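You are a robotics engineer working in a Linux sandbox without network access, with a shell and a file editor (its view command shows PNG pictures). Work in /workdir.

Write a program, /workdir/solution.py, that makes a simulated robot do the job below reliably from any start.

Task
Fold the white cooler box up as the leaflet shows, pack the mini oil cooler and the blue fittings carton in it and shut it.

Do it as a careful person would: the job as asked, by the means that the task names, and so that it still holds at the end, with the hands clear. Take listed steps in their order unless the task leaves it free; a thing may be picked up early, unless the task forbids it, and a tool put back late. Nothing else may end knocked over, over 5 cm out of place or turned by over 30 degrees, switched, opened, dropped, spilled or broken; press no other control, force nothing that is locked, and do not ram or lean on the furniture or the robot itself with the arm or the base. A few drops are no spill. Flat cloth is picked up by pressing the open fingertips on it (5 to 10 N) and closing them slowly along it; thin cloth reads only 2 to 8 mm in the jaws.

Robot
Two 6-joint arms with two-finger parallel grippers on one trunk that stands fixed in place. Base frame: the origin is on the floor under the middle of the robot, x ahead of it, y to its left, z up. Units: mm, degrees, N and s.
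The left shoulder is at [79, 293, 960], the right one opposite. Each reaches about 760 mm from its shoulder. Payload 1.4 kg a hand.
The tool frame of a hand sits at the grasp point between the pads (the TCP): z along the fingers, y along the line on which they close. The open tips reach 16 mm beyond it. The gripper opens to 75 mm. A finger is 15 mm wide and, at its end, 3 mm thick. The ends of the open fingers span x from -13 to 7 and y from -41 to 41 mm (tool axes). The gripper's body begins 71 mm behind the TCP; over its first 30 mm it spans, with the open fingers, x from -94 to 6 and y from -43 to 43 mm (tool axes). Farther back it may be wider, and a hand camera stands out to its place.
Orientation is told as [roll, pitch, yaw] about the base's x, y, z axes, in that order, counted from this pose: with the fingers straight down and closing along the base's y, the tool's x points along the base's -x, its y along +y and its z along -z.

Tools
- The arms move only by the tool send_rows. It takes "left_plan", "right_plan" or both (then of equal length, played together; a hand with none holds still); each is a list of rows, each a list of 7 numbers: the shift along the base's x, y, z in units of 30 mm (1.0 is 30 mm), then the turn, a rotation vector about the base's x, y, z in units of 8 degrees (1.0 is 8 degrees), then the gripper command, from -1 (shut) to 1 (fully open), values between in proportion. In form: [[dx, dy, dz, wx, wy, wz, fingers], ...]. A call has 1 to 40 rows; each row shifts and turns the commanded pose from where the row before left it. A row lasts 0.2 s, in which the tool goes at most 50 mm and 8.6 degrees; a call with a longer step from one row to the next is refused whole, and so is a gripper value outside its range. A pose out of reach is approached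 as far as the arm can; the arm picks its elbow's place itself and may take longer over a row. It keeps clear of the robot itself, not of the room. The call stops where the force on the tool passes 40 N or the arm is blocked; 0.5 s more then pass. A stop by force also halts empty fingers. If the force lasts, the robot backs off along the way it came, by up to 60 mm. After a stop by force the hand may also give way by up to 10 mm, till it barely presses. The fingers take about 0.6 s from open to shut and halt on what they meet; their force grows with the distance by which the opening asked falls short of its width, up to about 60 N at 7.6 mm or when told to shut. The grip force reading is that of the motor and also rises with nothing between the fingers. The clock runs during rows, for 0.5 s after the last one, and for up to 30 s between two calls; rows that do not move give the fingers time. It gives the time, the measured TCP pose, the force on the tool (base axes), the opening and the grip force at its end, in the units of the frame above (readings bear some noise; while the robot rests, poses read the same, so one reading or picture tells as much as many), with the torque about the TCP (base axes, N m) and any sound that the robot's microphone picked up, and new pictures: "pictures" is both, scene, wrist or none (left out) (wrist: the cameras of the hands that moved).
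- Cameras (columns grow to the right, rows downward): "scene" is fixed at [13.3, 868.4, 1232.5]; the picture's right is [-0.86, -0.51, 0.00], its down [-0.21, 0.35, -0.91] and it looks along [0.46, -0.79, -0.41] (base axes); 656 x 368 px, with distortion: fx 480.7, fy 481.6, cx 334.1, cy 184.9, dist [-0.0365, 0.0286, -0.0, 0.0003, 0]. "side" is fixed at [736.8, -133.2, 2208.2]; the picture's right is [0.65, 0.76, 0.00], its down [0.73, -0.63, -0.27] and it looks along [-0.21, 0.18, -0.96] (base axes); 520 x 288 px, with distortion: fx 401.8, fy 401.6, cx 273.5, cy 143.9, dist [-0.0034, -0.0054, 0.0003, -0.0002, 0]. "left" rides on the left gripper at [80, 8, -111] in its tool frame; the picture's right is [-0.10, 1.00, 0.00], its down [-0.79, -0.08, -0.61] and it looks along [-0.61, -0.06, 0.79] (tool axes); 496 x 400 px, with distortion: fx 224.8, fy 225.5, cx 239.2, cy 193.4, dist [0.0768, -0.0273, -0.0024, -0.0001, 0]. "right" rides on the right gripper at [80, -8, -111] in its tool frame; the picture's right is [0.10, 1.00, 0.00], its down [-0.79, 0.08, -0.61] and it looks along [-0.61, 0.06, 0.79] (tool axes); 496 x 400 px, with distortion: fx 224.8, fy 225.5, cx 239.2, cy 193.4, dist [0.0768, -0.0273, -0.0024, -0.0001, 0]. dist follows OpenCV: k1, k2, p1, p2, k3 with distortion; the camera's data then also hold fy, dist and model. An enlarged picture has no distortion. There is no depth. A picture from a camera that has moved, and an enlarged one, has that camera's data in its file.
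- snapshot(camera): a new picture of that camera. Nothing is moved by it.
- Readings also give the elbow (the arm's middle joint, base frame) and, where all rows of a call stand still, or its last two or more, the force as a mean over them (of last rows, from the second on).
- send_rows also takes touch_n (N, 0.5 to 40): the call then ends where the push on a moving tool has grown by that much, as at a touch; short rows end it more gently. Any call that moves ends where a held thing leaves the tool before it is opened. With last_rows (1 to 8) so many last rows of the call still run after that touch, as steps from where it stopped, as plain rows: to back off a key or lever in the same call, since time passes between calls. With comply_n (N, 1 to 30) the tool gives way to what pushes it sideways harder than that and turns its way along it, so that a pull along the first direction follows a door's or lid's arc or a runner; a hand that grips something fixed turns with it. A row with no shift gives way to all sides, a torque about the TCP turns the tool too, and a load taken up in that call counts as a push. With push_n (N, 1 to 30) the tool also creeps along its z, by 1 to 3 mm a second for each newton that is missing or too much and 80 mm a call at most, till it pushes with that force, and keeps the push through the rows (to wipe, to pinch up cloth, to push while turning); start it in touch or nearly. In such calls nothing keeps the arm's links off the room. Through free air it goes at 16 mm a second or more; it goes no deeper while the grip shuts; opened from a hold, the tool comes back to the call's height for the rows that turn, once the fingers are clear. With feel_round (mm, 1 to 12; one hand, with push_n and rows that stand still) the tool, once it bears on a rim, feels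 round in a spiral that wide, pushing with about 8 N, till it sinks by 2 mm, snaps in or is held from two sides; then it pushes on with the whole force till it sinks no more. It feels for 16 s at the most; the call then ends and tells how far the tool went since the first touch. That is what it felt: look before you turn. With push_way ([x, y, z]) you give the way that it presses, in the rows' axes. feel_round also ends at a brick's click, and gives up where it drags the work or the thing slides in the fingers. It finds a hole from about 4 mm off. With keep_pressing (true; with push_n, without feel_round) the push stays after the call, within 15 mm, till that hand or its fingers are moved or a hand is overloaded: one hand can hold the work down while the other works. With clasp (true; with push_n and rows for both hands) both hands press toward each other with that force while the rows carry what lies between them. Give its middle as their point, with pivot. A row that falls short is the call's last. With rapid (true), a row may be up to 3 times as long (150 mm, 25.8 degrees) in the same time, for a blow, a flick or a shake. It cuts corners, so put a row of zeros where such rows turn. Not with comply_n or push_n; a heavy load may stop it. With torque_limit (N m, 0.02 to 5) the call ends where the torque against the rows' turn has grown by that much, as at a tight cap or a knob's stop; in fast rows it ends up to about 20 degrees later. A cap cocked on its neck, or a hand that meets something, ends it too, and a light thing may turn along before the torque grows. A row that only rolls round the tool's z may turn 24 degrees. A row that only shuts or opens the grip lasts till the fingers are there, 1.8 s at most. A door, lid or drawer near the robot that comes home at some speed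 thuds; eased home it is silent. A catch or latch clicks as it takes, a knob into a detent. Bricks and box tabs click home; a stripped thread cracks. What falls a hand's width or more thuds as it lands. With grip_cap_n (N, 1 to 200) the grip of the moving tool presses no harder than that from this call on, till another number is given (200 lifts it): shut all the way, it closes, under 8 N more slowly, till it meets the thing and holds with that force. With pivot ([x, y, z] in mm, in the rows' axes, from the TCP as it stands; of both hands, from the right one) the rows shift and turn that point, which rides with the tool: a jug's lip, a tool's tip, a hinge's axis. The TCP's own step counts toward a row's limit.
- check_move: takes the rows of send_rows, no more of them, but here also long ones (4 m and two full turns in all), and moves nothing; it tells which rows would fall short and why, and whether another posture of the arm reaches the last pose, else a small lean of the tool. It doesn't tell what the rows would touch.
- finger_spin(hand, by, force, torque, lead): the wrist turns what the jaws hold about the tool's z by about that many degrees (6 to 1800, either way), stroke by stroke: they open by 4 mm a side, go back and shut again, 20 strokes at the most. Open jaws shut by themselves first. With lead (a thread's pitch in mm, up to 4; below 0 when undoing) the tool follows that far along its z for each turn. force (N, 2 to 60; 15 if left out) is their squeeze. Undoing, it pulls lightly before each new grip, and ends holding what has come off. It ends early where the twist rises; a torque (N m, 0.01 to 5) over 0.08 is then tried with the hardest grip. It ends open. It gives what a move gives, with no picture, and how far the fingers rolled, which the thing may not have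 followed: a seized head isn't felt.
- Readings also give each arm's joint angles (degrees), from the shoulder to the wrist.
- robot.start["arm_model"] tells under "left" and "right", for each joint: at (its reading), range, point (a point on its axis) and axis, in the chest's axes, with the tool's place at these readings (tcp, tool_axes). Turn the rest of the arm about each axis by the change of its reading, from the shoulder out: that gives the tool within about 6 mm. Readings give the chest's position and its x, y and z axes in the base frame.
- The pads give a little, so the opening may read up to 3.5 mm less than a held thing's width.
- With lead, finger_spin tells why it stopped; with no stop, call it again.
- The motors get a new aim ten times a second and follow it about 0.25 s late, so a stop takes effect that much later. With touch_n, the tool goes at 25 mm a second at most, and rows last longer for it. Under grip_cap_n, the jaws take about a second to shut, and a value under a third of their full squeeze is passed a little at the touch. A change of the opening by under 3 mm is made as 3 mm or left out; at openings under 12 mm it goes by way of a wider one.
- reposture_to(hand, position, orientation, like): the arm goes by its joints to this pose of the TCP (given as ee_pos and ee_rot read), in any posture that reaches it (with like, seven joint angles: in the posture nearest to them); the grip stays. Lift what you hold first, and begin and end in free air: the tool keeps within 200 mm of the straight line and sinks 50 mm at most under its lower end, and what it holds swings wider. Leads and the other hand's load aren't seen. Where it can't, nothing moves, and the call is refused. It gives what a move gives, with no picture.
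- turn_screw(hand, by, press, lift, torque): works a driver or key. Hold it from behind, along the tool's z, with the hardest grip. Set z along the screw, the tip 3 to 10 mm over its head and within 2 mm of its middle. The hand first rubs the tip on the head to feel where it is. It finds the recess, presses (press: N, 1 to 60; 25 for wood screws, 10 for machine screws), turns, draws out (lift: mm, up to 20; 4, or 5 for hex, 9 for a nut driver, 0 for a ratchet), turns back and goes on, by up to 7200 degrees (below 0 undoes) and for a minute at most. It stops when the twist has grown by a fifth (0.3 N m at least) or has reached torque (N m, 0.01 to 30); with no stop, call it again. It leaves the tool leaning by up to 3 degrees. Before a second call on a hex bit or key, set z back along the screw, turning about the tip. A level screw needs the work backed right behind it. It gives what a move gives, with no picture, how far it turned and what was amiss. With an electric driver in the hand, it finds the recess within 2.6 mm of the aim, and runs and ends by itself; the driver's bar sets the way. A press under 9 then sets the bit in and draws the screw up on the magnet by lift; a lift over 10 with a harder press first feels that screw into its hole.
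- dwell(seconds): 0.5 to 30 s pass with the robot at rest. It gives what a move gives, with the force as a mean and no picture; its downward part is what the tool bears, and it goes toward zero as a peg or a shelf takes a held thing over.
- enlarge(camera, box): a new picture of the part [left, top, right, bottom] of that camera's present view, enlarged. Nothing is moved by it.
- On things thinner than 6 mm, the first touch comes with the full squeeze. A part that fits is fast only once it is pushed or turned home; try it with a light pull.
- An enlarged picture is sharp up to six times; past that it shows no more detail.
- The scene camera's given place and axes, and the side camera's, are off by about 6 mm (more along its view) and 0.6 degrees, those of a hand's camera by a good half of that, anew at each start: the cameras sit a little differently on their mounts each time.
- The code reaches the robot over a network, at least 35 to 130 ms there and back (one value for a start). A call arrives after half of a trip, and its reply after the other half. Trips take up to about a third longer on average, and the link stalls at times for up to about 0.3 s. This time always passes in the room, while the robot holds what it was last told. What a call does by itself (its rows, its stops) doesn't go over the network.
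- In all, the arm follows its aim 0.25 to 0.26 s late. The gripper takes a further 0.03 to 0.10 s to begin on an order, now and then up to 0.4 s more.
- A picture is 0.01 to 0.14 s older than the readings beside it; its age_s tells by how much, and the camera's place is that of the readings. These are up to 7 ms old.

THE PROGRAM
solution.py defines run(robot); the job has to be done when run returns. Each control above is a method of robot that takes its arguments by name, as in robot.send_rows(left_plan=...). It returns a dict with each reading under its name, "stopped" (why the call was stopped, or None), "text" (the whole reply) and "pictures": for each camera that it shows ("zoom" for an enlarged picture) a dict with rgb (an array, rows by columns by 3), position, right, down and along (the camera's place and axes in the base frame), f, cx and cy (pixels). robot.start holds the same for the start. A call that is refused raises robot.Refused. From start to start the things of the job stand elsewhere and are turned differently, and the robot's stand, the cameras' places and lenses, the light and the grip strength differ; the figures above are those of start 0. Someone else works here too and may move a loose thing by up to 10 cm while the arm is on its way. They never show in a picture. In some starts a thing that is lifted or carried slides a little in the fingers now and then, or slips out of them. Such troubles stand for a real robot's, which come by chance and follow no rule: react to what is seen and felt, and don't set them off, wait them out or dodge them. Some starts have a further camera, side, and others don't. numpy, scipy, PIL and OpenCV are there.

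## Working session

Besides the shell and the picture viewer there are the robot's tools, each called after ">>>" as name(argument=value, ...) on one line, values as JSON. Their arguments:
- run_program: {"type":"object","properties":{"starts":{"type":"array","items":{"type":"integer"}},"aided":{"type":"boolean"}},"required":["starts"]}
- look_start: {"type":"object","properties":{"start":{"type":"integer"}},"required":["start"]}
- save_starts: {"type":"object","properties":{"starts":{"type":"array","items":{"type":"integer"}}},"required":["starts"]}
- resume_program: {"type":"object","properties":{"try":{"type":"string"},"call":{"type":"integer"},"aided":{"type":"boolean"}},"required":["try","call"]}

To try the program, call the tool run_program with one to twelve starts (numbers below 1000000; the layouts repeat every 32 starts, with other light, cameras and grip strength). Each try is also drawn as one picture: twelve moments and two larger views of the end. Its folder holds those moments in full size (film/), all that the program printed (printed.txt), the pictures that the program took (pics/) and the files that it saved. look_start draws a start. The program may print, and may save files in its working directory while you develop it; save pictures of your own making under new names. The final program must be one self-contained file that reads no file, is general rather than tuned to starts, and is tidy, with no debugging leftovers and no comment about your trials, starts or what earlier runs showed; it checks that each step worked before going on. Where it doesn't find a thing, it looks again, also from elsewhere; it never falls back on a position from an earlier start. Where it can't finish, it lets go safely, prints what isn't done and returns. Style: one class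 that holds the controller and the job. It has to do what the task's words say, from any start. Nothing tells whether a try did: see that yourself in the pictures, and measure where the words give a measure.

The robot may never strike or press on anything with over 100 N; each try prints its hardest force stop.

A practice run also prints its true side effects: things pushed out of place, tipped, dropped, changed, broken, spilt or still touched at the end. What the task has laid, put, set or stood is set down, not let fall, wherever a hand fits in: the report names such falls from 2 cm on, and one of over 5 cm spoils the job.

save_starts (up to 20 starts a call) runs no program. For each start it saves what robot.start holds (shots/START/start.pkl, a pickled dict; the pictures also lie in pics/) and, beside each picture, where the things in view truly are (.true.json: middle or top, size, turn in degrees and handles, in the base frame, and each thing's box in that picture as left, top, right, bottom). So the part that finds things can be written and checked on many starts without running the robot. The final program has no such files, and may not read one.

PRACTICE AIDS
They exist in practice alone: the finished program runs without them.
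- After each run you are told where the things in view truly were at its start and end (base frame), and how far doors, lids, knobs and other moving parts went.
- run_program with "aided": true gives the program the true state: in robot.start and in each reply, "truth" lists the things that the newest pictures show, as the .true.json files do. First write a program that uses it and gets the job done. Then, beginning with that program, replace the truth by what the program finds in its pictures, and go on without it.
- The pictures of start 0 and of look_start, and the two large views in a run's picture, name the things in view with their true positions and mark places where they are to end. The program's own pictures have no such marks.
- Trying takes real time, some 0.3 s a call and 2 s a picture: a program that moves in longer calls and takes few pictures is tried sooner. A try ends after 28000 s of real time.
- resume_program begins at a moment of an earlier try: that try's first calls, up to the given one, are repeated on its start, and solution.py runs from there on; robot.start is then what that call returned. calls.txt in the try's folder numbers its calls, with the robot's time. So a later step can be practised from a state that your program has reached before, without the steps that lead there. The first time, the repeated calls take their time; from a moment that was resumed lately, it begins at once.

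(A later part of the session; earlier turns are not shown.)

```bash
cd /workdir && cat src/g_steps.py
```

```text
    # ---- The steps. Each has a maker of keys, whose arguments span the postures to choose from: the place along
    # a crease, the fingers' tilt along it, and which way round the hand is (spin).

    def crease_line(s,name,along=0):
        point,out,axis=crease(name); return at(s.box,point+axis*along),s.box_way(*out),s.box_way(*axis)
    def nip_keys(s,name,along,tilt,spin,top):
        """One fingertip presses beside a crease, the other's pad takes the lying flap by its edge and swings it up."""
        point,out,axis=s.crease_line(name,along*spin); inset,press=(5,24) if name=='IW' else(6,22); wide=flap_length(name)+inset+7
        def key(angle,width,press=0,side=0,outer=0,up=0,**more):
            cos,sin=cos_sin(angle); R=axes(out*sin-UP*cos+axis*tan(tilt),spin*axis)
            contact=np.array([corner(R,-UP)[0],-np.sign(R[:,1]@out)*(width/2+1.5+np.clip(angle/5,-1.5,1.5)),16])
            return Key(pose(point-out*inset+UP*(up+1.5),R,contact),-press*UP-side*out,width,contact,moment=-axis*outer*width/1000,**more)
        grip=partial(key,width=wide-9,press=press,side=press*.22,shut=True)
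        return [key(-3,wide,up=12),key(-3,wide,1.5,rows=4),key(-3,wide,press,outer=6,rows=3),grip(-3,outer=4,rows=6),grip(top/2,outer=-4),grip(top,outer=-4),
                key(top,wide+5,press,rows=2),key(top-15,wide+8,rows=2),key(0,wide+8,up=35)]
    def nips(s,name):
        along,top=({23:0},{34:0}) if name=='IW' else(spread(.05,SPAN[name]),{50:0,42:3,34:6})
        return variants(s.nip_keys,name,along=along,tilt=spread(.4,7),spin=EITHER,top=top),[n for n in HINGE if name in chain(n) or name=='IW' and n in('RF','LF')]
    def nip(s,name):
        hand,keys=s.begin(*s.nips(name)); s.expect(**{name:20})
        s.move(hand,*keys[1:3]); s.move(hand,*keys[3:6],grip_cap_n=13); s.move(hand,*keys[6:],grip_cap_n=200)
    def pinch_keys(s,name,along,tilt,spin,skew):
        """The keys that take a flap by its faces, and a maker of further ones that hold it at an angle to the table."""
        point,out,axis=crease(name); point=point+axis*along; out,axis=s.box_way(*out),s.box_way(*axis); length=flap_length(name)
        hinge=lambda front:at(s.box@panel(name,{**s.folds,'FW':front}),point); start=sum(s.folds[n] for n in chain(name)); first=max(start+skew*(start<50),40)
        headroom=hinge(s.folds['FW'])[2]+length*cos_sin(start)[1]-TABLE-6; depth=min(length*.75-13.7,headroom/cos_sin(first)[1]); cos,sin=cos_sin(first-start)
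        def key(angle,width=3,force=ZERO,back=0,off=0,lag=0,front=s.folds['FW'],**more):
            c,n=cos_sin(angle); flap=out*c+UP*n; fingers=-rot(-axis*lag)@flap; R=axes(fingers+axis*tan(tilt),spin*axis); contact=corner(R,fingers)*(1,0,1)
            return Key(pose(hinge(front)+flap*(length*cos-depth+back)+(UP*c-out*n)*off,R,contact),force,width,contact,shut=width==3,**more)
        return [key(first,22,back=depth+6,off=6.5-length*sin),key(first,22,off=6.5-length*sin,rows=4),key(first,rows=5)],first,key
    def turn_keys(s,name,**posture):
        """A flap is bent beyond the angle that it is to keep."""
        entry,first,key=s.pinch_keys(name,**posture); over=OVERBEND[name]; rest=.64*over-5; far=min(over,142); last=min(over,154); press=-3*UP
        return [*entry,*(key(angle,force=press) for angle in np.linspace(first,far-4,3)[1:]),key(last,force=-26*UP if over>140 else press,lag=last-far,rows=5),
                key(far-8,force=press,rows=3),key(rest,force=press),key(rest,20,rows=2),key(rest,20,back=30)]
    def pinches(s,make,name,**more):
        options=variants(make,name,along=spread(.05,SPAN[name]),tilt=spread(.2,12,22,30,37),spin=EITHER,skew={15:0,28:2.6},**more)
        return options,[n for n in HINGE if name in chain(n) or n in chain(name)]
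    def turns(s,name): return s.pinches(s.turn_keys,name)
    def turn(s,name):
        hand,keys=s.begin(*s.turns(name)); over=OVERBEND[name]; s.expect(**{name:.64*over-7}); s.move(hand,keys[1]); s.move(hand,*keys[2:5],grip_cap_n=50)
        if s.width(hand)<1: raise Trouble('the flap is not in the fingers')
        s.move(hand,keys[5],grip_cap_n=50 if over<150 else 14); s.call('dwell',seconds=1 if name=='TK' else 6); s.move(hand,*keys[6:],grip_cap_n=40)
    def hoist_keys(s,name,over,**posture):
        """The front wall is drawn up by the inner wall, which is then bent over."""
        entry,first,key=s.pinch_keys(name,**posture); start=s.folds['FW']
        def up(front):
            cos,sin=cos_sin(front); return key(max(first,front+30),force=s.box_way(0,sin,cos)*4.5,front=front,rows=3)
        return [*entry,*map(up,np.linspace(start,72,4)[1:]),key(112,front=45,rows=3),key(over,force=-6*UP,front=25,rows=4),
                key(over-40,front=32),key(over-40,20,front=32,rows=2),key(over-40,20,back=32,front=32)]
    def base_pins(s,swept): return partial(s.pins_on,[(0,30),(40,30),(-40,30),(0,10)],22,swept)
    def hoists(s): return *s.pinches(s.hoist_keys,'IW',over={132:0,122:4}),s.base_pins([cloud({'FW':72,'IW':30},['IW'])])
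    def hoist(s):
        hand,keys=s.begin(*s.hoists()); s.expect(spread=8,FW=33,WT=2,IW=52); s.move(hand,keys[1]); s.move(hand,*keys[2:6],grip_cap_n=50)
        if s.width(hand)<1: raise Trouble('the flap is not in the fingers')
        s.move(hand,*keys[6:8]); s.call('dwell',seconds=4); s.move(hand,*keys[8:],grip_cap_n=40)
    def ear_keys(s,name,tilt,spin,gain,over):
        """An ear is gripped from above and turned in."""
        side,(x,y),(_,out)=HINGE[name]; way=np.sign(x); start,stands=s.folds[name],s.folds[side]
        def key(angle,width,place=None,upright=90,depth=15,**more):
            frame=lambda angle:s.box@panel(name,{side:upright,name:angle}); R=frame(angle)[:3,:3]@axes((-way,tan(tilt)*out,0),(0,spin*out,0))
            return Key(pose(at(frame(angle if place is None else place),(way*(134.4-depth),y+out*(31+4*(spin>0)),0)),R),width=width,**more)
        first=start+gain; rest=.57*over-2; back=max(rest,first); grip=partial(key,width=3,shut=True)
        return [key(first,30,start,stands,-14),key(first,30,start,stands,rows=3),grip(first,rows=5),*map(grip,np.linspace(first,over,6)[1:]),
                grip((over+back)/2),grip(back,force=-2.5*UP,rows=5),key(back,20,rest,rows=2),key(back,20,rest,depth=-16)]
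    def ears(s,name):
        overs={152:0,**{over:40-over*.1 for over in(120,95,70) if over>s.folds[name]*1.75+40}}
        spots=[(0,0),(50,0),(-50,0),(0,185),(0,-94),(50,185),(-50,185),(0,94),(0,265)]; swept=[cloud({**s.folds,name:angle},[name]) for angle in(45,90,150)]
        return variants(s.ear_keys,name,tilt=spread(.2,12,24),spin=EITHER,gain={0:0,28:4},over=overs),HINGE,partial(s.pins_on,spots,12,swept)
    def ear(s,name):
        hand,keys=s.begin(*s.ears(name)); s.expect(**{name:85})
        s.move(hand,keys[1]); s.move(hand,*keys[2:8],grip_cap_n=30); s.call('dwell',seconds=4); s.move(hand,*keys[8:],grip_cap_n=200)
    def roll_keys(s,along,tilt,spin):
        """One finger pushes the front wall upright, the other folds the inner wall down over the ears; then they grip the wall and rock."""
        _,out,axis=s.crease_line('FW')
        def push(front,width,force=0,lean=40,down=0,back=0,rows=2):
            T=s.box@panel('FW',{'FW':front}); R=s.slant(lean,tilt,spin); past=11*(front<90-lean); way=T[:3,2]
            contact=(corner(R,-UP)[0],np.sign(R[:,1]@out)*width/2,16-past+back)
            return Key(pose(at(T,(along,-110-past,-1.5 if force else -5)),R,contact),way*force-down*UP,width,contact,rows)
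        def astride(y,z,lean,press):
            R=s.slant(lean,tilt,spin); contact=(corner(R,-UP)[0],-np.sign(R[:,1]@out)*(y+75)/2,16)
            return Key(pose(s.on_box(along,y,z),R,contact),-press*UP-2*out,y+75,contact,4)
        def rock(angle,z,up): return shut.but(T=about(s.on_box(along,-73,z),-axis*angle)@shut.T,force=up*UP-3*out,rows=3)
        shut=astride(-65,22,0,4).but(shut=True,rows=6); loose=rock(-4,30,-3); start=s.folds['FW']
        return [push(start,58,back=50),push(start,58,rows=5),push(start+5,58,1.5),push(max(70,start+10),50,3.5),push(90,44,4.5),push(90,36,4.5,25,1.5),push(90,31,4,15,4),
                astride(-43,40,10,9),astride(-47,24,4,10),shut,rock(7,19,2),rock(0,19,-2),rock(-6,30,-8),rock(-12,30,-8),rock(-18,30,-8),loose,loose.slack(shut=False,width=30,rows=4)]
    def rolls(s):
        swept=[cloud({**s.folds,'FW':90,'WT':0,'IW':angle},['FW','IW']) for angle in(45,90)]
        return variants(s.roll_keys,along=spread(.05,20),tilt=spread(.15,12,25),spin=EITHER),HINGE,s.base_pins(swept)
    def roll(s):
        hand,keys=s.begin(*s.rolls()); s.clicks=0; s.expect(spread=14,WT=25); s.expect(FW=60,IW=70); s.move(hand,*keys[1:4])
        for key in keys[4:7]: s.move(hand,key); s.settle(hand,4,1)
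        s.move(hand,*keys[7:9]); s.move(hand,keys[9],grip_cap_n=40)
        for _ in range(3):
            if s.width(hand)>12: s.move(hand,*keys[10:12],grip_cap_n=50)
        for key in keys[12:15]:
            if s.clicks<2: s.move(hand,key,grip_cap_n=40)
        s.move(hand,keys[15]); s.move(hand,keys[16],grip_cap_n=200)
        if s.clicks: s.expect(spread=3,FW=90,WT=80,IW=100,RS=90,LS=90,RF=90,LF=90)
    def carry_keys(s,goal,side,along,tilt,spin):
        """The box is dragged by one of its standing sides."""
        way=HINGE[side][2][0]; T=panel(side,s.folds); R=T[:3,:3]@axes((-way,tan(tilt),0),(0,spin,0))
        def key(t,width,depth=18,**more): return Key(between(s.box,goal,t)@pose(at(T,(way*(136.5-depth),along,0)),R),width=width,**more)
        return [key(0,26,-14),key(0,26,rows=3),key(0,3,rows=5,shut=True),*(key(t,3,force=-1.5*UP,shut=True,rows=2) for t in(.25,.5,.75,1)),key(1,22,rows=2),key(1,22,-14)]
    def carries(s,goal):
        return variants(s.carry_keys,goal,side={'RS':0,'LS':0},along={20:0,0:1,-25:2},tilt=spread(.1,15,30),spin=EITHER),HINGE
    def carry(s,goal):
        hand,keys=s.begin(*s.carries(goal)); s.move(hand,keys[1]); s.expect(goal)
        s.move(hand,*keys[2:7],grip_cap_n=30); s.settle(hand,3,1); s.move(hand,*keys[7:],grip_cap_n=200)
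    def slides(s,hand,goal,press=12.5):
        """For each spot of the flat blank by which a hand can slide it to a goal: (cost, spot, keys, spheres)."""
        obstacles=s.obstacles()
        for spot in whole([(115,0),(115,-95),(115,92),(105,195),(50,-145),(45,267),(55,94)]):
            if abs(spot[0])>110 and s.folds['RS' if spot[0]>0 else 'LS']>5: continue
            points=np.array([at(between(s.box,goal,t),(*spot,1.5)) for t in np.linspace(0,1,5)])
            for lean in(12,24,36,48):
                keys=[pressing(point,leaning(hand,point,lean,-45*SIDE[hand]),press*(.62*way/(norm(way)+.7)-UP),rows=3) for point,way in zip(points,np.gradient(points,axis=0))]
                room=s.room(hand,keys,obstacles)
                if room: yield lean+8*s.tried[hand,spot],spot,keys,room[0]; break
    def slide_plan(s,goal):
        best=(np.inf,)
        for pair in itertools.product(*(s.slides(hand,goal) for hand in HANDS)):
            costs,spots,keys,taken=zip(*pair); span=norm(np.subtract(*spots)); distance=min(map(gap,*taken)); cost=sum(costs)-min(span,300)*.3+max(0,30-distance)
            if span>180 and distance>0 and cost<best[0]: best=(cost,spots,dict(zip(HANDS,keys)))
        if len(best)==1: raise NoRoom
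        return best[1:]
    def slide(s,goal):
        """Both hands press on the flat blank and slide it."""
        def both(keys,step=30): s.play({hand:s.rows(hand,keys(hand),step) for hand in HANDS})
        spots,keys=s.slide_plan(goal); s.tried.update(zip(HANDS,spots)); was=s.box; s.rise(); s.goto({h:s.hover(h,keys[h][0]) for h in HANDS}); s.check(*HANDS)
        if apart(s.box,was)[0]>14: raise Trouble('the blank has moved')
        down=keys['left'][0].force[2]*UP; count=1+int(max(apart(path[0].T,path[-1].T)[0] for path in keys.values())/35); s.expect(goal)
        both(lambda h:touch_down(keys[h][0].but(force=down))); both(lambda h:[keys[h][0].but(rows=2)]+[key.but(rows=count) for key in keys[h][1:]],99)
        both(lambda h:[s.key[h].but(T=s.true_pose(h),force=down,rows=2)],99)
    def shift_keys(s,name,goal,tilt,spin,end,play):
        """One of the goods is taken by its long sides and set down at a goal, either way round."""
        start,width=s.goods[name],SIZE[name][1]; goal=goal@TF(rot(UP*end),ZERO); grasp=pose(UP*9,axes((tan(tilt),0,-1),(spin,0,0)))
        def key(T,z,width,**more): return Key(shift(UP*z)@T@grasp,width=width,**more)
        hold=partial(key,width=width,shut=True)
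        return [key(start,36,width+play),key(start,0,width+play,rows=4),hold(start,0,rows=5),hold(start,70,rows=3),hold(goal,70),hold(goal,54),
                hold(goal,4,rows=5),hold(goal,0,force=-2*UP,rows=3),key(goal,0,width+6,rows=2),key(goal,50,width+6,rows=4)]
    def shifts(s,name,goal):
        return variants(s.shift_keys,name,goal,tilt=spread(.2,12,24,36),spin=EITHER,end={0:0,180:0},play={24:0,10:15}),[name,*filter(s.packed,SIZE)]
    def shift(s,name,goal):
        hand,keys=s.begin(*s.shifts(name,goal),goods=[name]); s.missing.add(name); s.move(hand,keys[1]); s.move(hand,keys[2],grip_cap_n=25)
        if not 20<s.width(hand)<SIZE[name][1]+5: raise Trouble('the %s is not in the fingers'%name)
        s.load=hand; s.move(hand,keys[3]); s.goto({hand:keys[4]}); s.goods[name]=goal; s.move(hand,keys[5]); s.settle(hand)
        s.move(hand,*keys[6:8]); s.load=None; s.move(hand,*keys[8:],grip_cap_n=200)
    def drag_keys(s,name,way,along,lean,roll):
        """A fingertip presses on one of the goods and draws it along the table."""
        start=at(s.goods[name],(along*SIZE[name][0],0,26)); R=leaning('right',start,lean,roll); down=pressing(start,R,-12*UP); pull=down.force+7*unit(way)
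        return [*touch_down(down),down.but(force=pull,rows=2),pressing(start+way,R,pull,rows=10),pressing(start+way,R,down.force,rows=3)]
    def drag(s,name,way):
        options=variants(s.drag_keys,name,way,along=spread(12,.3),lean={15:0,28:1,40:3,50:6},roll=spread(.02,45,90))
        hand,keys=s.begin(options,[name],goods=[name]); s.missing.add(name); s.move(hand,*keys[1:]); s.goods[name]=shift(way)@s.goods[name]
        s.move(hand,keys[-1].but(T=s.true_pose(hand),rows=2))
    def lift_keys(s,name,along,tilt,spin,share):
        """The lid is raised by one of its standing flaps; the hand turns by a share of the lid's angle."""
        point,out,axis=crease(name); start,top=s.folds['BW'],68; frame=lambda angle:s.box@panel(name,{**s.folds,'BW':angle}); R=frame(start)[:3,:3]@axes(-out+axis*tan(tilt),spin*axis)
        def key(angle,width,depth=16,pull=0,**more):
            cos,sin=cos_sin(angle)
            return Key(pose(at(frame(angle),point+out*(36.5-depth)+axis*along),rot(s.box_way(share*(angle-start),0,0))@R),s.box_way(0,-sin,cos)*pull,width,**more)
        grip=partial(key,width=3,shut=True); rest=.6*top-8
        return [key(start,26,-14),key(start,26,rows=3),grip(start,rows=5),*(grip(angle,pull=2,rows=2) for angle in np.linspace(start,top,5)[1:]),
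                grip(rest,rows=3),key(rest,22,rows=2),key(rest,22,-14)]
    def lifts(s):
        options=variants(s.lift_keys,'TK',along=spread(.05,35),tilt=spread(.15,15,30),spin=EITHER,share={.72:0})
        for name,way in(('RW',1),('LW',-1)): options+=variants(s.lift_keys,name,along={0:0},tilt={0:0,-15*way:1.5},spin=EITHER,share={.15:.7,.4:2})
        spots=[at(inv(s.box)@s.goods[name],(x*SIZE[name][0],0,26)) for x in(0,.25,-.25) for name in SIZE]
        return options,HINGE,partial(s.pins_on,spots,16,[cloud({**s.folds,'BW':70},['LID','TK','RW','LW'])])
    def lift(s):
        hand,keys=s.begin(*s.lifts()); s.expect(BW=26); s.move(hand,keys[1]); s.move(hand,*keys[2:7],grip_cap_n=20); s.call('dwell',seconds=3); s.move(hand,*keys[7:],grip_cap_n=200)
    def slant(s,lean,tilt,spin):
        """Tool axes that close across the box, with the fingers leaning towards its back."""
        cos,sin=cos_sin(lean); return axes(s.box_way(tan(tilt),sin,-cos),s.box_way(spin,0,0))
    def wall_pins(s,hand):
        """The ways for a hand to press on the front wall, from the best on."""
        def make(along,tilt,lean,spin): return [pressing(s.on_box(along,-68.5,47),s.slant(lean,tilt,spin),s.box_way(0,4,-15))]
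        options=variants(make,along=spread(.1,25),tilt=spread(.15,15,28),lean={40:0,30:3},spin=EITHER)
        return [(cost,make()[0],taken) for cost,_,_,make,taken in s.postures(options,HINGE,[hand])]
    def push_keys(s,along,tilt,spin,lean):
        """The shut fingers go under the lid's end and push it up and over."""
        start=s.folds['BW']+s.folds['LID']; cos,sin=cos_sin(lean); R=axes(s.box_way(tan(tilt),-sin,-cos),s.box_way(0,1,0))@rot(UP*spin)
        def key(angle,force,back=0,up=0,rows=2):
            wall=min(90,angle-s.folds['LID']*ramp(angle,150,start)); T=s.box@panel('LID',{'BW':wall,'LID':angle-wall})
            if angle<90-lean:
                way=s.box_way(0,-cos,sin); contact=leading(R,way,25)-25*UP; point=at(T,(along,250,0)); force=s.box_way(0,-force,0)/cos_sin(angle)[1]
            else:
                way=T[:3,2]; contact=corner(R,way); point=at(T,(along,np.interp(angle,(70,105),(226,200)),-1.5)); force=way*force
            return Key(pose(point-way*back+UP*up,R,contact),force,0,contact,rows)
        return [key(start,0,45,24),key(start,0,10,rows=3),*(key(angle,1.6 if angle<95 else 2.5) for angle in np.linspace(start+4,150,8))]
    def pushes(s):
        return variants(s.push_keys,along=spread(.1,30),tilt=spread(.15,15,30),spin={90:0,-90:0,180:0},lean={32:0,40:2.4}),HINGE,s.wall_pins
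    def tuck_keys(s,along,tilt,spin):
        """One fingertip bends the tuck flap and draws it down behind the front wall; the other keeps the lid down and presses it home."""
        rest,radius=s.folds['TK'],24
        def span(outer,inner,force,on_lid=False,**more):
            _,y,z=(inner-outer)@s.box[:3,:3]; width=np.hypot(y,z)-1.5; R=s.slant(np.degrees(np.arctan2(z,y)),tilt,spin); side=np.sign(R[:,1]@(inner-outer))
            contact=np.array([corner(R,-UP)[0],side*(width/2+1.5 if on_lid else -width/2),16])
            return Key(pose(inner if on_lid else outer,R,contact),force,width,contact,**more)
        def bend(angle,flap,play=None,up=0,**more):
            wall=90 if play is None else 87; folds={'BW':wall,'LID':angle-wall,'TK':flap}; T=s.box@panel('TK',folds); cos,sin=cos_sin(flap)
            normal=120*ramp(flap,rest,98)/radius; force=T[:3,2]*normal+T[:3,1]*(230-normal*(radius+133*cos))/133/sin; outer=at(T,(along,249.7+radius,-1.5))+UP*up
            return span(outer,outer+s.box_way(0,46,36) if play is None else at(s.box@panel('LID',folds),(along,206,-1.5-play)),force*(up==0),**more)
        def home(angle,y,z,press,up=0,**more):
            return span(s.on_box(along,y,z+up),at(s.box@panel('LID',{'BW':89,'LID':angle-89}),(along,206,-1.5))+UP*up,-press*UP,True,**more)
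        return [bend(150,rest,up=25),bend(150,rest,up=8),bend(152,rest+8,rows=4),bend(153,80,8,rows=6),bend(154,93,4,rows=3),bend(157,104,2,rows=3),bend(163,107,1,rows=3),
                bend(170,103,0,rows=4),home(173,-67,56,3,rows=4),home(180.5,-72,54,5,rows=4),home(180.5,-72,54,11,rows=3),home(180.5,-72,54,0,45,rows=8)]
    def tucks(s): return variants(s.tuck_keys,along=spread(.1,20),tilt=spread(.15,12,24),spin=EITHER),[*HINGE,*SIZE]
    def stop_keys(s,along,tilt,spin):
        """The shut fingers stand on the table behind the back wall."""
        def key(y,z,press=0,rows=1): return pressing(s.on_box(along,y,z),s.slant(-32,tilt,spin),-press*UP,rows=rows)
        return [key(92,120),key(92,80),key(88,5,rows=2),key(75,3,rows=3),key(75,-1.5,2,2),key(75,-1.5,16,3)]
    def stops(s): return variants(s.stop_keys,along=spread(.1,20),tilt=spread(.15,15,28),spin=EITHER),[*HINGE,*SIZE]
    def shut(s):
        """One hand pushes the lid over, hands it on to the other and then backs the box while that one tucks it in."""
        pusher,keys=s.begin(*s.pushes()); tucker=OTHER[pusher]; s.move(pusher,*keys[1:]); s.expect(spread=5,BW=90,LID=60)
        tuck,stop=s.choose(*s.tucks(),hands=[tucker])[1],s.choose(*s.stops(),hands=[pusher])[1]; pin=s.pins.pop(tucker).slack(rows=2)
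        s.move(tucker,pin,pin.but(T=pin.T@shift((0,0,-75)),rows=3),tuck()[0]); s.check(tucker)
        if s.folds['LID']<45: raise Trouble('the lid did not come over')
        s.move(tucker,tuck()[1]); s.settle(tucker); s.move(tucker,tuck()[2]); behind=stop()
        s.move(pusher,keys[-1].slack(T=shift(UP*25)@keys[-1].T,rows=4),*behind[:3]); s.settle(pusher); s.move(pusher,*behind[3:])
        keys=tuck(); s.move(tucker,keys[3]); s.expect(spread=6,BW=86,LID=67,TK=76); was=s.box; s.look(tucker,search=(0,0)); keys=[key.but(T=s.box@inv(was)@key.T,rows=key.rows) for key in keys]
        for key in keys[4:7]: s.move(tucker,key); s.settle(tucker,1.5,3)
        s.move(tucker,*keys[7:9]); s.move(pusher,behind[4].slack(rows=2),*behind[2::-1]); s.goto({pusher:Key(PARK[pusher])})
        s.move(tucker,*keys[9:11]); s.call('dwell',seconds=8); s.move(tucker,keys[11]); s.expect(spread=4,BW=88,LID=93,TK=86)
```

```bash
cd /workdir && cat src/b_const.py src/c_head.py src/d_see.py
```

```text
# ---- What is estimated from the pictures

# Each arm has joint offsets, sag under its own weight, a tilt of its shoulder and an error in its camera's mount.
# SHAKE is the part of a camera's error that changes from picture to picture.
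CAMERA={'left':slice(0,24),'right':slice(24,48),'scene':slice(48,54)}
SHAKE,BOX,FOLDS=slice(54,60),slice(60,63),slice(63,77)
FOLD={name:FOLDS.start+i for i,name in enumerate(HINGE)}
ARM_DOUBT=[1,1.5,1.5,2.5,1.5,1.5]+[.01,.15,.25,.5,.8,.01]+[3,3,3,.5,.5,.3]+[3,3,3,.3,.3,.3]
DOUBT=np.r_[ARM_DOUBT,ARM_DOUBT,[5]*3,[.5]*3,[.3]*3,[.08]*3,[300,300,180],[.2]*len(HINGE)]
BALL=np.array([unit(v) for v in itertools.product((-1,0,1),repeat=3) if any(v)])
def reckon(hand,q,error):
    """Where a tool truly is when its joints read q."""
    return shoulder_tilt(hand,error)@fk(hand,q+error[:6]+error[6:12]*weight_torques(hand,q))
def shoulder_tilt(hand,error): return shift(SHOULDER[hand])@twist(error[12:18])@shift(-SHOULDER[hand])
def around(centre,radius,step):
    """A grid of places round a pose."""
    offsets=np.arange(-radius,radius+.1,step); return centre[:3,3]+[(x,y,0) for x in offsets for y in offsets]
def hunt(view,probes,rate,places,guess,turn,step):
    """Tries a thing's probe points at these places, turned both ways from a guess; gives the best rating and pose."""
    best=(-np.inf,guess); seen=at(inv(view.eye),places).astype('f4')[:,None]; count=int(np.ceil(np.radians(turn)*norm(probes[:,:2]).max()/step))
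    for angle in np.linspace(-turn,turn,2*count+1):
        R=guess[:3,:3]@rot(UP*angle); rating=rate(view,project(view.camera,seen+(probes@R.T@view.eye[:3,:3]).astype('f4')))
        if rating.max()>best[0]: best=(rating.max(),TF(R,places[rating.argmax()]))
    return best
def vote(view,colour,pixels):
    """From -0.5 to 0.5 by how much the pixels have that colour; 0 where they are hidden."""
    return sample(view.votes[colour],pixels)
def on_top(xs,ys,z=26): return [(x,y,z) for x in xs for y in ys]
def rate_cooler(view,pixels):
    """Dark fins in a grey frame, between red caps."""
    fins,frame,caps=np.split(pixels,[15,33],1); mean=lambda colour,part:vote(view,colour,part).mean(1)
    return mean('dark',fins)-mean('dark',frame)+.4*mean('grey',frame)+.2*mean('red',caps)-.1
def rate_carton(view,pixels):
    """Blue inside its outline and none beside it."""
    inside,high,low=np.split(vote(view,'blue',pixels),3,1); return inside.mean(1)-np.minimum(high,low).mean(1)
def ring(length,width,z): return on_top((-27,-9,9,27),(-width,width),z)+on_top((-length,length),(-9,0,9),z)
LOOKS={COOLER:('dark',rate_cooler,np.array(on_top((-41,-20,0,20,41),(-13.5,0,13.5))+on_top((-25,25),(-21,-6.7,6.7,21))+on_top((-48,48),(-13.5,-4,0,4,13.5))+on_top((-66,66),(0,),17))),
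       CARTON:('blue',rate_carton,np.array(ring(38,15,26)+ring(42,19,26)+ring(42,19,0)))}
CELL=5
CHART=np.stack(np.meshgrid(np.arange(140,860.,CELL),np.arange(-480,640.,CELL),[TABLE],indexing='ij'),-1)[:,:,0]
def footprint(*parts):
    """The cells of the chart that the hulls of these sets of points cover."""
    mask=np.zeros(CHART.shape[:2],'u1')
    for points in parts: fill(mask,((points-CHART[0,0])/CELL)[:,1::-1])
    return mask>0
def box_footprint(box,folds): return footprint(*(at(box,cloud(folds,[n])) for n in PANELS))
def outline_of(name,T):
    """Points round and along the top of one of the goods."""
    length,width,height=SIZE[name]; return at(T,np.vstack([rim(rectangle(length,w),9) for w in(width,width/3)])+UP*height)
class Job:
    """The controller and the job."""
    def __init__(s,robot):
        s.robot=robot; s.last=dict(robot.start); s.clicks=0; s.tried=Counter()
        s.mounts={h:inv(tool_pose(s.last,h))@camera_pose(robot.start['pictures'][h]) for h in HANDS}
        s.card={}; s.goods={}; s.missing=set(); s.furniture=np.zeros((0,3))
        state=np.zeros(len(DOUBT)); state[BOX]=(450,50,0); s.covariance=np.diag(DOUBT**2); s.believe(state)
        s.commanded,s.key,s.pins={},{},{}; s.lag={h:np.zeros(6) for h in HANDS}; s.load=None; s.anchor(*HANDS)
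    def call(s,name,**arguments):
        reply=getattr(s.robot,name)(**arguments); s.last.update(reply); s.clicks+=str(reply.get('heard')).count('click')
        return reply
    def width(s,hand): return s.last[hand+'_width']
    def on_box(s,*point): return at(s.box,point)
    def box_way(s,*vector): return s.box[:3,:3]@vector

    # ---- Seeing: one Kalman filter holds the arms' and cameras' errors, the box's pose and its folds

    def believe(s,state):
        box=lying(*state[BOX]); s.goods.update({name:box@inv(s.box)@T for name,T in s.goods.items() if s.packed(name)})
        s.state=state; s.box=box; s.folds=dict(zip(HINGE,state[FOLDS]))
    def doubt(s,entries,amount):
        entries=np.arange(len(DOUBT))[entries]; s.covariance[entries,entries]+=np.square(amount)
    def expect(s,box=None,spread=35,**folds):
        """Notes what a step should have done to the box, leaving the pictures to tell."""
        state=s.state.copy(); s.doubt(BOX,(3,3,1.5)); s.doubt(FOLDS,2.*(state[FOLDS]>5)*(np.diag(s.covariance)[FOLDS]<4**2))
        if box is not None: state[BOX]=planar(box); s.doubt(BOX,(25,25,8))
        for name,angle in folds.items():
            i=FOLD[name]; state[i]=angle; s.covariance[i]=s.covariance[:,i]=0; s.doubt(i,spread)
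        s.believe(state)
    def unsure(s): return [n for n in HINGE if s.covariance[FOLD[n],FOLD[n]]>15**2]
    def true_pose(s,hand): return reckon(hand,s.joints(hand),s.state[CAMERA[hand]])
    def joints(s,hand): return ik(hand,tool_pose(s.last,hand))
    def joints_for(s,hand,T):
        """What the joints have to read for the tool to truly be at T."""
        error=s.state[CAMERA[hand]]; q=ik(hand,inv(shoulder_tilt(hand,error))@T)
        return None if q is None else q-error[:6]-error[6:12]*weight_torques(hand,q-error[:6])
    def mount(s,hand,state): return s.mounts[hand]@twist(state[CAMERA[hand]][18:])
    def eye(s,view,state):
        error=state[CAMERA[view.name]]
        fixed=reckon(view.name,view.q,error)@s.mount(view.name,state) if view.name in HANDS else camera_pose(view.camera)@twist(error)
        return fixed@twist(state[SHAKE])
    def picture(s,name):
        camera=s.call('snapshot',camera=name)['pictures'][name]; view=SimpleNamespace(name=name,camera=camera); hidden=np.zeros(camera['rgb'].shape[:2],'u1')
        if name in HANDS:
            view.q=ik(name,camera_pose(camera)@inv(s.mounts[name])); hidden=hand_mask(camera,inv(s.mount(name,s.state)),s.width(name))
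        view.eye=s.eye(view,s.state)
        for hand in set(HANDS)-{name}:
            arm=spheres(hand,s.joints(hand),s.width(hand))
            for centre,radius in zip(at(inv(view.eye),arm[:,:3]),arm[:,3]):
                if centre[2]>radius: fill(hidden,project(camera,centre+radius*BALL))
        view.seen=~grown(hidden,5); view.seen[[0,-1]]=view.seen[:,[0,-1]]=False; pale=camera['rgb'].min(2)*view.seen
        layers=colours(camera['rgb'],s.card.get(name,camera['rgb'][pale>=np.percentile(pale,97)].mean(0)))
        view.white=layers.pop('white'); view.votes={n:(layer-.5)*view.seen for n,layer in layers.items()}
        return view
    def frames(s,view,state):
        """The panels' poses in a camera's frame."""
        base=inv(s.eye(view,state))@lying(*state[BOX]); folds=dict(zip(HINGE,state[FOLDS]))
        return np.array([base@panel(n,folds) for n in PANELS])
    def features(s,view,state,panels):
        """The points of cut edges that should show white card on one side only, with normals away from it."""
        frames=s.frames(view,state); own=frames[EDGE_PANEL]; points=on_links(own,EDGE); pixels=project(view.camera,points)
        index=np.flatnonzero(panels[EDGE_PANEL]&(points[:,2]>40)&(sample(view.seen.astype('f4'),pixels)>.9))
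        points,pixels=points[index],pixels[index]; slopes=gradient(view.camera,points)
        along=np.einsum('nab,nbc,nc->na',slopes,own[index,:3,:3],np.cross(UP,EDGE_OUT[index])); normals=along[:,::-1]*(1,-1)/(norm(along)[:,None]+1e-9)
        pixel=np.einsum('nab,nb->na',np.linalg.pinv(slopes),normals)
        depth,white=(a.reshape(4,-1) for a in cast(frames,ZERO,np.vstack([points+pixel*n for n in(-2,-.4,.4,2)])))
        way=((np.array([1,1,-1,-1])@white)/2).astype(int)
        keep=(way!=0)&(depth[1:3].min(0)>1-5/norm(points))&(norm(along)*points[:,2]>.3*view.camera['f']); normals=normals*way[:,None]
        return index[keep],points[keep],pixels[keep],normals[keep]
    def sensitivity(s,view,state,panels,points,normals):
        """How far the pixels of points on these panels move along their normals with each entry of the state."""
        slopes=np.einsum('na,nab->nb',normals,gradient(view.camera,points)); J=np.zeros((len(points),len(DOUBT))); eye=s.eye(view,state); frames=s.frames(view,state)
        turning=lambda pivot,axis:np.radians(np.cross(points-pivot,slopes)@axis)
        J[:,SHAKE]=-np.c_[slopes,turning(ZERO,np.eye(3))]
        if not hasattr(view,'coupling'): view.coupling=np.array([untwist(inv(eye)@s.eye(view,state+step))*100 for step in np.eye(len(DOUBT))[CAMERA[view.name]]/100]).T
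        J[:,CAMERA[view.name]]=J[:,SHAKE]@view.coupling
        J[:,BOX]=np.c_[slopes@eye[:2,:3].T,turning(frames[0,:3,3],eye[2,:3])]
        for i,name in enumerate(HINGE):
            point,_,axis=crease(name); J[:,FOLD[name]]=turning(at(frames[i+1],point),frames[i+1,:3,:3]@axis)*MOVES[panels,i]
        return J
    def solve(s,state,J,offsets,scale):
        """The state and covariance that best explain measured offsets, with little heed to stray ones."""
        new=state
        for _ in range(4):
            weighted=J.T/(1+((offsets-J@(new-state))/scale)**2); covariance=np.linalg.solve(np.eye(len(DOUBT))+s.covariance@weighted@J,s.covariance)
            new=s.state+covariance@weighted@(offsets+J@(state-s.state))
        return new,(covariance+covariance.T)/2
    def accept(s,state,covariance):
        state[SHAKE]=covariance[SHAKE]=covariance[:,SHAKE]=0; s.covariance=covariance; s.doubt(SHAKE,DOUBT[SHAKE]); s.believe(state)
    def align(s,view,state,hidden,reaches):
        """Draws the model's edges onto the picture's; gives the result and the share of edges that were met."""
        panels=np.array([not set(chain(n))&set(hidden) for n in PANELS])
        for reach in reaches:
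            index,points,pixels,normals=s.features(view,state,panels)
            if len(index)<20: return state,None,0
            offsets,contrast=find_edges(view.white,pixels,normals,reach); J=s.sensitivity(view,state,EDGE_PANEL[index],points,normals); found=contrast>.3
            state,covariance=s.solve(state,J[found],offsets[found],max(.7,reach/4))
        return state,covariance,np.mean(found&(abs(offsets)<1.5))
    def place_roughly(s,view,radius,turn):
        """A state in which the box lies where its outline best fits the picture."""
        frames=np.array([panel(n,s.folds) for n in PANELS]); inside,outside=(on_links(frames[EDGE_PANEL],EDGE+EDGE_OUT*d) for d in(-8,8))
        eye=at(inv(s.box),view.eye[:3,3]); pairs=np.flatnonzero(np.isinf(cast(frames,eye,outside-eye)[0])); pairs=pairs[::len(pairs)//45+1]
        rate=lambda view,pixels:vote(view,'card',pixels)@np.repeat([1,-1],len(pairs))
        _,box=hunt(view,np.vstack([inside[pairs],outside[pairs]])-MIDDLE[:3,3],rate,around(s.box@MIDDLE,radius,14),s.box,turn,14)
        corners=np.repeat(rim(rectangle(200,200),999),2,0); wanted=project(view.camera,at(inv(view.eye)@box@inv(MIDDLE),corners)); normals=np.tile(np.eye(2),(4,1))
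        state=s.state.copy(); state[BOX]=planar(box@inv(MIDDLE)); state[BOX][2]-=360*round((state[BOX][2]-s.state[BOX][2])/360)
        for _ in range(2):
            points=at(s.frames(view,state)[0],corners); offsets=((wanted-project(view.camera,points))*normals).sum(1)
            state,_=s.solve(state,s.sensitivity(view,state,np.zeros(8,int),points,normals)/4,offsets/4,99)
        return state
    def scan(s,view,state,names):
        """A state with the angles of these folds at which their flaps' edges clearly fit the picture best, if there is one."""
        panels=np.array([bool(set(chain(n))&set(names)) for n in PANELS]); step,reach=(2,2) if len(names)==1 else(5,4)
        angles=np.array(list(itertools.product(np.arange(-2,116.,step),repeat=len(names)))); states=np.tile(state,(len(angles),1)); states[:,[FOLD[n] for n in names]]=angles; ratings=[]
        for state in states:
            _,_,pixels,normals=s.features(view,state,panels); offsets,contrast=find_edges(view.white,pixels,normals,reach) if len(pixels) else(0,0)
            ratings.append(np.sum(ramp(contrast,.15,.45)*ramp(np.abs(offsets),reach+.5,reach/2)-.5))
        ratings=np.array(ratings); best=ratings.argmax()
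        return states[best] if ratings[best]>max(1,ratings[norm(angles-angles[best])>6.5*step].max())+2 else None
    def fit(s,view,radius=0,turn=0):
        """Updates the estimate from a picture if the box is found in it, searching so far round if need be."""
        hidden=s.unsure(); state,covariance,met=s.align(view,s.state,hidden,(12,7,4,2.5))
        if radius and met<.75:
            searched=s.align(view,s.place_roughly(view,radius,turn),hidden,(12,7,4,2.5,2.5))
            if searched[2]>met: state,covariance,met=searched
        if met<.55: return False
        for root in{chain(name)[0] for name in hidden}:
            names=[name for name in hidden if chain(name)[0]==root][:2]; scanned=s.scan(view,state,names)
            if scanned is not None:
                hidden=[name for name in hidden if name not in names]; state,covariance,_=s.align(view,scanned,hidden,(2+len(names)**2,3,2.5))
        if covariance is None: return False
        view.eye=s.eye(view,state); s.accept(state,covariance)
        if view.name not in s.card:
            _,_,pixels,normals=s.features(view,state,np.ones(len(PANELS),bool)); s.card[view.name]=np.array([np.percentile(sample(c,pixels-4*normals),75) for c in cv2.split(view.camera['rgb'])])
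        return True
    def fit_fingers(s,hand):
        """Finds out from the open fingertips' outlines how the hand's camera sits."""
        outline=np.array([(6.5,6.3,-6),(6.5,3,16),(6.5,0,16),(-5,0,16),(-20,0,.5)]); shifts=np.array(list(itertools.product(range(-70,71,2),repeat=2)))
        ends=[(a+(b-a)*t,b-a) for a,b,count in zip(outline,outline[1:],(12,4,8,8)) for t in np.linspace(.15,.85,count)]; J=[]; offsets=[]
        for side in(1,-1):
            tool=inv(s.mount(hand,s.state)); points,along=np.swapaxes(ends,0,1); points=at(tool,(points+(0,s.width(hand)/2,0))*(1,side,1))
            x,y=project(s.robot.start['pictures'][hand],points[13]); camera=s.call('enlarge',camera=hand,box=[x-50,y-28,x+50,y+52])['pictures']['zoom']
            image=cv2.GaussianBlur(camera['rgb'][...,0].astype('f4'),(0,0),1.2); image/=np.percentile(image,80); pixels=project(camera,points); slopes=gradient(camera,points)
            along=np.einsum('nab,nb->na',slopes,along*(1,side,1)@tool[:3,:3].T); normals=side*along[:,::-1]*(1,-1)/norm(along)[:,None]
            outer,inner=(sample(image,pixels-normals*d+shifts[:,None]) for d in(4,-4)); best=shifts[np.clip((outer-inner)/(outer+.1),-.3,.3).sum(1).argmax()]
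            found,contrast=find_edges(image,pixels+best,normals,5); clear=contrast>.2
            if clear.mean()<.7 or clear[12:16].sum()<2: return False
            slopes=np.einsum('na,nab->nb',normals,slopes); rows=np.zeros((len(points),len(DOUBT))); rows[:,CAMERA[hand]][:,18:]=-np.c_[slopes,np.radians(np.cross(points,slopes))]
            J.append(rows[clear]); offsets.append((found+normals@best)[clear])
        J,offsets=np.vstack(J)/3,np.concatenate(offsets)/3; state,_=s.solve(s.state,J,offsets,99); offsets-=J@(state-s.state)
        if np.median(abs(offsets))>1: return False
        s.accept(*s.solve(state,J,offsets,1)); return True
    def spot(s,name,views,radius):
        """Finds one of the goods within a radius of where it was; says whether it did."""
        colour,rate,probes=LOOKS[name]; was=s.goods.get(name,lying(480,0,0,TABLE)); best=(.5,None)
        for view in views:
            places=around(was,radius,4); tops=project(view.camera,at(inv(view.eye),places+UP*26)); places=places[sample(grown(view.votes[colour]>0,3).astype('f4'),tops)>0]
            if len(places):
                _,guess=hunt(view,probes,rate,places,was,90 if radius>30 else 20,4); best=max(best,hunt(view,probes,rate,around(guess,5,1),guess,5,1),key=lambda found:found[0])
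        if best[1] is not None: s.goods[name]=best[1]
        return best[1] is not None
    def chart(s,views):
        """Maps the table's near and right edges and whatever else stands on it."""
        seen=lambda colour:np.array([vote(view,colour,project(view.camera,at(inv(view.eye),CHART))) for view in views])
        free=(seen('wood').max(0)>0)|grown(box_footprint(s.box,s.folds)|footprint(*(outline_of(*thing) for thing in s.goods.items())),3)
        free=grown(~grown(~grown(free,1),4),3); free=~grown(~grown(free,4),4); labels=cv2.connectedComponents(free.astype('u1'))[1]; free=labels==np.bincount(labels[free]).argmax()
        s.edges=np.array([CHART[(free.sum(1)>25).argmax(),0,0],CHART[0,(free.sum(0)>25).argmax(),1]])
        s.blocked=~free&(CHART[...,:2]>s.edges+15).all(2); s.blocked=grown(~grown(~s.blocked,3),3); low=CHART[s.blocked&grown(free,2)][::3]
        leaflet=grown(~grown(~(s.blocked&(seen('card').max(0)>0)),3),3); foot=[CHART[column.argmax(),j] for j,column in enumerate(leaflet.T) if column.any() and j%3==0]
        s.furniture=np.vstack([low+UP*15,low+UP*42,*(np.reshape(foot,(-1,3))+(.45*z,0,z) for z in range(60,200,25))])
```

```bash
cd /workdir && cat src/e_move.py src/f_plan.py
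```

```text
    # ---- Moving the soft arms

    def anchor(s,*hands):
        """Takes the hands' commands up from where they are."""
        for hand in hands:
            s.commanded[hand]=tool_pose(s.last,hand); s.key[hand]=Key(s.true_pose(hand),width=s.width(hand))
    def command(s,hand,key):
        """The pose to command for the arm to come to rest at a key and exert its force."""
        q,before=s.joints_for(hand,key.T),s.joints_for(hand,s.key[hand].T)
        if q is None: raise Trouble('a pose is out of reach')
        if before is not None: s.lag[hand]=np.clip(s.lag[hand]+(q-before)/.15,-1,1)
        s.key[hand]=key; give=strain(hand,q,key.contact,key.force,key.moment); give*=min(1,108/(apart(fk(hand,q+give),fk(hand,q))[0]+1))
        friction=FRICTION*s.lag[hand]*ramp(norm(key.force),14,0)
        return fk(hand,np.clip(q+give+friction,JOINT_LOW+.4,JOINT_HIGH-.4))
    def play(s,plans,**options):
        """Takes each hand through its keys, one to a row where the rows' limits allow."""
        if any(s.joints_for(hand,key.T) is None for hand,keys in plans.items() for key in keys): raise Trouble('a pose is out of reach')
        rows={hand:[] for hand in plans}; total=0
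        for i in range(max(map(len,plans.values()))):
            steps={}
            for hand,keys in plans.items():
                was,T=s.commanded[hand],s.command(hand,keys[min(i,len(keys)-1)]); s.commanded[hand]=T
                steps[hand]=np.r_[(T[:3,3]-was[:3,3])/30,rotvec(T[:3,:3]@was[:3,:3].T)/8]
            count=1+int(max(max(norm(step[:3])/1.64,norm(step[3:])/1.06) for step in steps.values())); total+=count
            for hand,step in steps.items():
                fingers=-1 if s.key[hand].shut else np.clip(s.key[hand].width/37.5-1,-1,1); rows[hand]+=[np.r_[step/count,fingers].tolist()]*count
        for i in range(0,total,40):
            reply=s.call('send_rows',**{hand+'_plan':rows[hand][i:i+40] for hand in plans},**options)
            why=reply['stopped'] or next((name for name in reply if 'out of reach' in name),None)
            if why: s.anchor(*plans); raise Trouble(why)
    def rows(s,hand,keys,step=30):
        start,found=s.key[hand],[]
        for key in keys:
            distance,angle=apart(start.T,key.T); count=max(key.rows,int(np.ceil(max(distance/step,angle/7))))
            found+=[start.towards(key,(i+1)/count) for i in range(count)]; start=key
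        return found
    def move(s,hand,*keys,**options):
        """Moves one hand. The other, if it pins the box down, bears part of the sideways load."""
        rows=s.rows(hand,keys); pin=s.pins.get(OTHER[hand]); plans={hand:rows}
        if pin: plans[OTHER[hand]]=[pin.but(force=pin.force-.45*row.force*(1,1,0)) for row in rows]
        s.play(plans,**options)
    def miss(s,hand):
        key=s.key[hand]; return at(key.T,key.contact)-at(s.true_pose(hand),key.contact)
    def trim(s,hand,share):
        """Has the next command make up for a share of what the joints fall short."""
        short=s.joints_for(hand,s.key[hand].T)-s.joints(hand); s.commanded[hand]=fk(hand,ik(hand,s.commanded[hand])-share*short)
    def settle(s,hand,tolerance=1.5,tries=2):
        for _ in range(tries):
            if norm(s.miss(hand))>tolerance: s.trim(hand,.8); s.play({hand:[s.key[hand]]})
    def hover(s,hand,key):
        """A key above this one, clear of the box."""
        height=max(70,cloud(s.folds)[:,2].max()+27)+TABLE-at(key.T,TIP)[2]
        return key.slack(T=raised(hand,key.T,max(height,0)))
    def rise(s):
        plans={}; s.pins={}
        for hand,key in s.key.items():
            above=s.hover(hand,key)
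            if apart(above.T,key.T)[0]>3: plans[hand]=s.rows(hand,[key.slack(rows=2)]*bool(key.force.any())+[above])
        if plans: s.play(plans)
    def let_go(s):
        """Sets down what a hand carries, opens it, draws the fingers back along themselves and lifts both hands."""
        for hand,key in s.key.items():
            if hand==s.load and s.width(hand)>15:
                with suppress(Trouble): s.move(hand,key.slack(T=shift(UP*(TABLE+6-at(key.T,TIP)[2]))@key.T,shut=True),touch_n=6)
            if at(s.key[hand].T,TIP)[2]<TABLE+cloud(s.folds)[:,2].max()+25:
                key=s.key[hand].slack(shut=False,width=0 if hand in s.pins else min(75,s.width(hand)+12),rows=3)
                with suppress(Trouble): s.play({hand:s.rows(hand,[key,key.but(T=shift(UP*8)@key.T@shift((0,0,-25)),rows=3)])},grip_cap_n=200)
        s.load=None
        with suppress(Trouble): s.rise()
    def sweep(s,start,goal):
        """The rows that take the joints straight from keys to others, and how much room the arms have on the way."""
        ends={h:[s.joints_for(h,keys.get(h,start[h]).T) for keys in(start,goal)] for h in HANDS}; count=1
        if any(q is None for pair in ends.values() for q in pair): raise Trouble('a pose is out of reach')
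        while True:
            joints={h:np.linspace(*ends[h],count+1) for h in HANDS}; poses={h:[reckon(h,q,s.state[CAMERA[h]]) for q in joints[h]] for h in goal}
            if all(np.less(apart(*pair),(46,8)).all() for path in poses.values() for pair in zip(path,path[1:])): break
            count+=1+count//8
        plans={}
        for hand,path in poses.items():
            heights=np.array([at(T,TIP)[2] for T in path]); lifts=np.maximum(0,np.linspace(heights[0],heights[-1],count+1)-heights)
            plans[hand]=[goal[hand].but(T=shift(UP*lift)@T) for T,lift in zip(path[1:-1],lifts[1:])]+[goal[hand]]
        arms=[[spheres(h,joints[h][i+1],max(start[h].width,goal.get(h,start[h]).width)) for h in HANDS] for i in range(count)]
        return plans,min(min(gap(*pair),off_platform(np.vstack(pair))+10) for pair in arms)
    def goto(s,goal):
        """Goes through free air, by way of the parking places if the arms would meet."""
        park={h:goal[h].but(T=PARK[h]) for h in goal}; best=(-np.inf,)
        for route in[[goal],*([{h:park[h]},{OTHER[h]:goal[OTHER[h]]},{h:goal[h]}] for h in goal if len(goal)>1),[park,goal]]:
            legs=[s.sweep({**s.key,**ChainMap(*route[:i][::-1])},leg) for i,leg in enumerate(route)]; room=min(room for _,room in legs)
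            if room>best[0]+3: best=(room,legs)
            if room>6: break
        for plans,_ in best[1]: s.play(plans)
        for hand in goal: s.trim(hand,.6)

    # ---- Choosing postures

    def obstacles(s,ignore=(),*swept):
        """Points on whatever stands up from the table, and on what a step will sweep, in the base frame."""
        box=np.vstack([cloud(s.folds,[n for n in PANELS if n not in ignore or n is None]),*swept])
        return np.vstack([at(s.box,box[box[:,2]>8]),s.furniture,*(outline_of(n,T) for n,T in s.goods.items() if n not in ignore)])
    def room(s,hand,keys,obstacles,margin=4):
        """For each key the spheres that the arm takes up, and what the posture costs; None if there is no room for it."""
        joints,taken=[],[]
        for key in keys:
            q=s.joints_for(hand,key.T)
            if q is None or slack(q)<4 or q[2]<30: return None
            joints.append(q)
        for key,q in zip(keys,joints):
            outline=skin(round(key.width)); loaded=q+strain(hand,q,key.contact,key.force)
            if slack(loaded)<1.5 or(at(key.T,outline)[:,2]+.12*(outline[:,2]-16)).min()<TABLE-3.5: return None
            if key.force[2]<-8 and(at(key.T,key.contact)[:2]<s.edges+12).any(): return None
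            taken.append(np.vstack([spheres(hand,q,key.width),spheres(hand,loaded,key.width)]))
            if off_platform(taken[-1])<3 or len(obstacles) and clearance(key.T,key.width,obstacles)<margin: return None
        return np.array(taken),max(0,20-min(map(slack,joints)))*.5
    def postures(s,options,ignore=(),hands=HANDS):
        """The options that have room, from the cheapest on: (least cost from here on, cost, hand, maker of the keys, spheres)."""
        obstacles=s.obstacles(ignore); rated=[(cost+8*s.tried[label(hand,make)],hand,make) for cost,make in options for hand in hands]
        for cost,hand,make in sorted(rated,key=itemgetter(0)):
            found=s.room(hand,make(),obstacles)
            if found: yield cost,cost+found[1],hand,make,found[0]
    def choose(s,options,ignore=(),pins=None,hands=HANDS):
        """The best posture, as (hand, maker of its keys, key with which the other hand pins the box or None)."""
        best=(np.inf,); pins=pins and lru_cache(pins)
        for least,cost,hand,make,taken in s.postures(options,ignore,hands):
            for more,pin,beside in pins(OTHER[hand]) if pins else[(0,None,None)]:
                if cost+more>=best[0]: break
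                distance=gap(np.vstack(taken),beside[0]) if pin else 50; crossed=SIDE[hand]*(beside[0,0,1]-taken[0,0,1]) if pin else 0
                total=cost+more+max(0,50-distance)*.5+max(0,crossed)*.1
                if distance>0 and total<best[0]: best=(total,hand,make,pin)
            if least>best[0]-2: break
        if len(best)==1: raise NoRoom
        return best[1:]
    def pins_on(s,spots,press,swept,hand):
        """The ways for a hand to press on one of these spots of the box, from the best on: (cost, key, spheres)."""
        obstacles=s.obstacles(SIZE,*swept); found=[]
        for(i,spot),lean,swing,roll in itertools.product(enumerate(spots),(8,20,32,44,54),(0,-30,30,-60,60),(0,-45,45,-90,90)):
            point=s.on_box(*np.r_[spot,1.5][:3]); key=pressing(point,leaning(hand,point,lean,roll,swing)); force=bearable(hand,key,press); key.force=-force*UP
            room=force and s.room(hand,[key],obstacles,10)
            if room: found.append((i*1.5+lean*.1+abs(swing)*.05+abs(roll)*.02+(press-force)*1.2,key,room[0]))
        return sorted(found,key=itemgetter(0))
    def begin(s,options,ignore=(),pins=None,goods=()):
        """Chooses a posture, pins the box if need be and brings the hand to its first key. Gives the hand and its keys."""
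        hand,make,pin=s.choose(options,ignore,pins); other=OTHER[hand]; s.tried[label(hand,make)]+=1; was,first=s.box,make()[0]
        s.rise(); s.goto({hand:s.hover(hand,first),other:s.hover(other,pin or Key(PARK[other],width=s.key[other].width))})
        s.check(*[other]*bool(pin),hand,goods=goods)
        if np.greater(apart(make()[0].T,first.T),(14,7)).any(): raise Trouble('things have moved')
        if pin:
            pin=pin.but(T=s.box@inv(was)@pin.T); keys=touch_down(pin)
            s.move(other,keys[0]); s.settle(other); s.move(other,*keys[1:]); s.pins[other]=pin
        s.move(hand,make()[0]); s.settle(hand); s.look(hand,search=(0,0)); keys=make(); s.move(hand,keys[0]); s.settle(hand)
        return hand,keys
```

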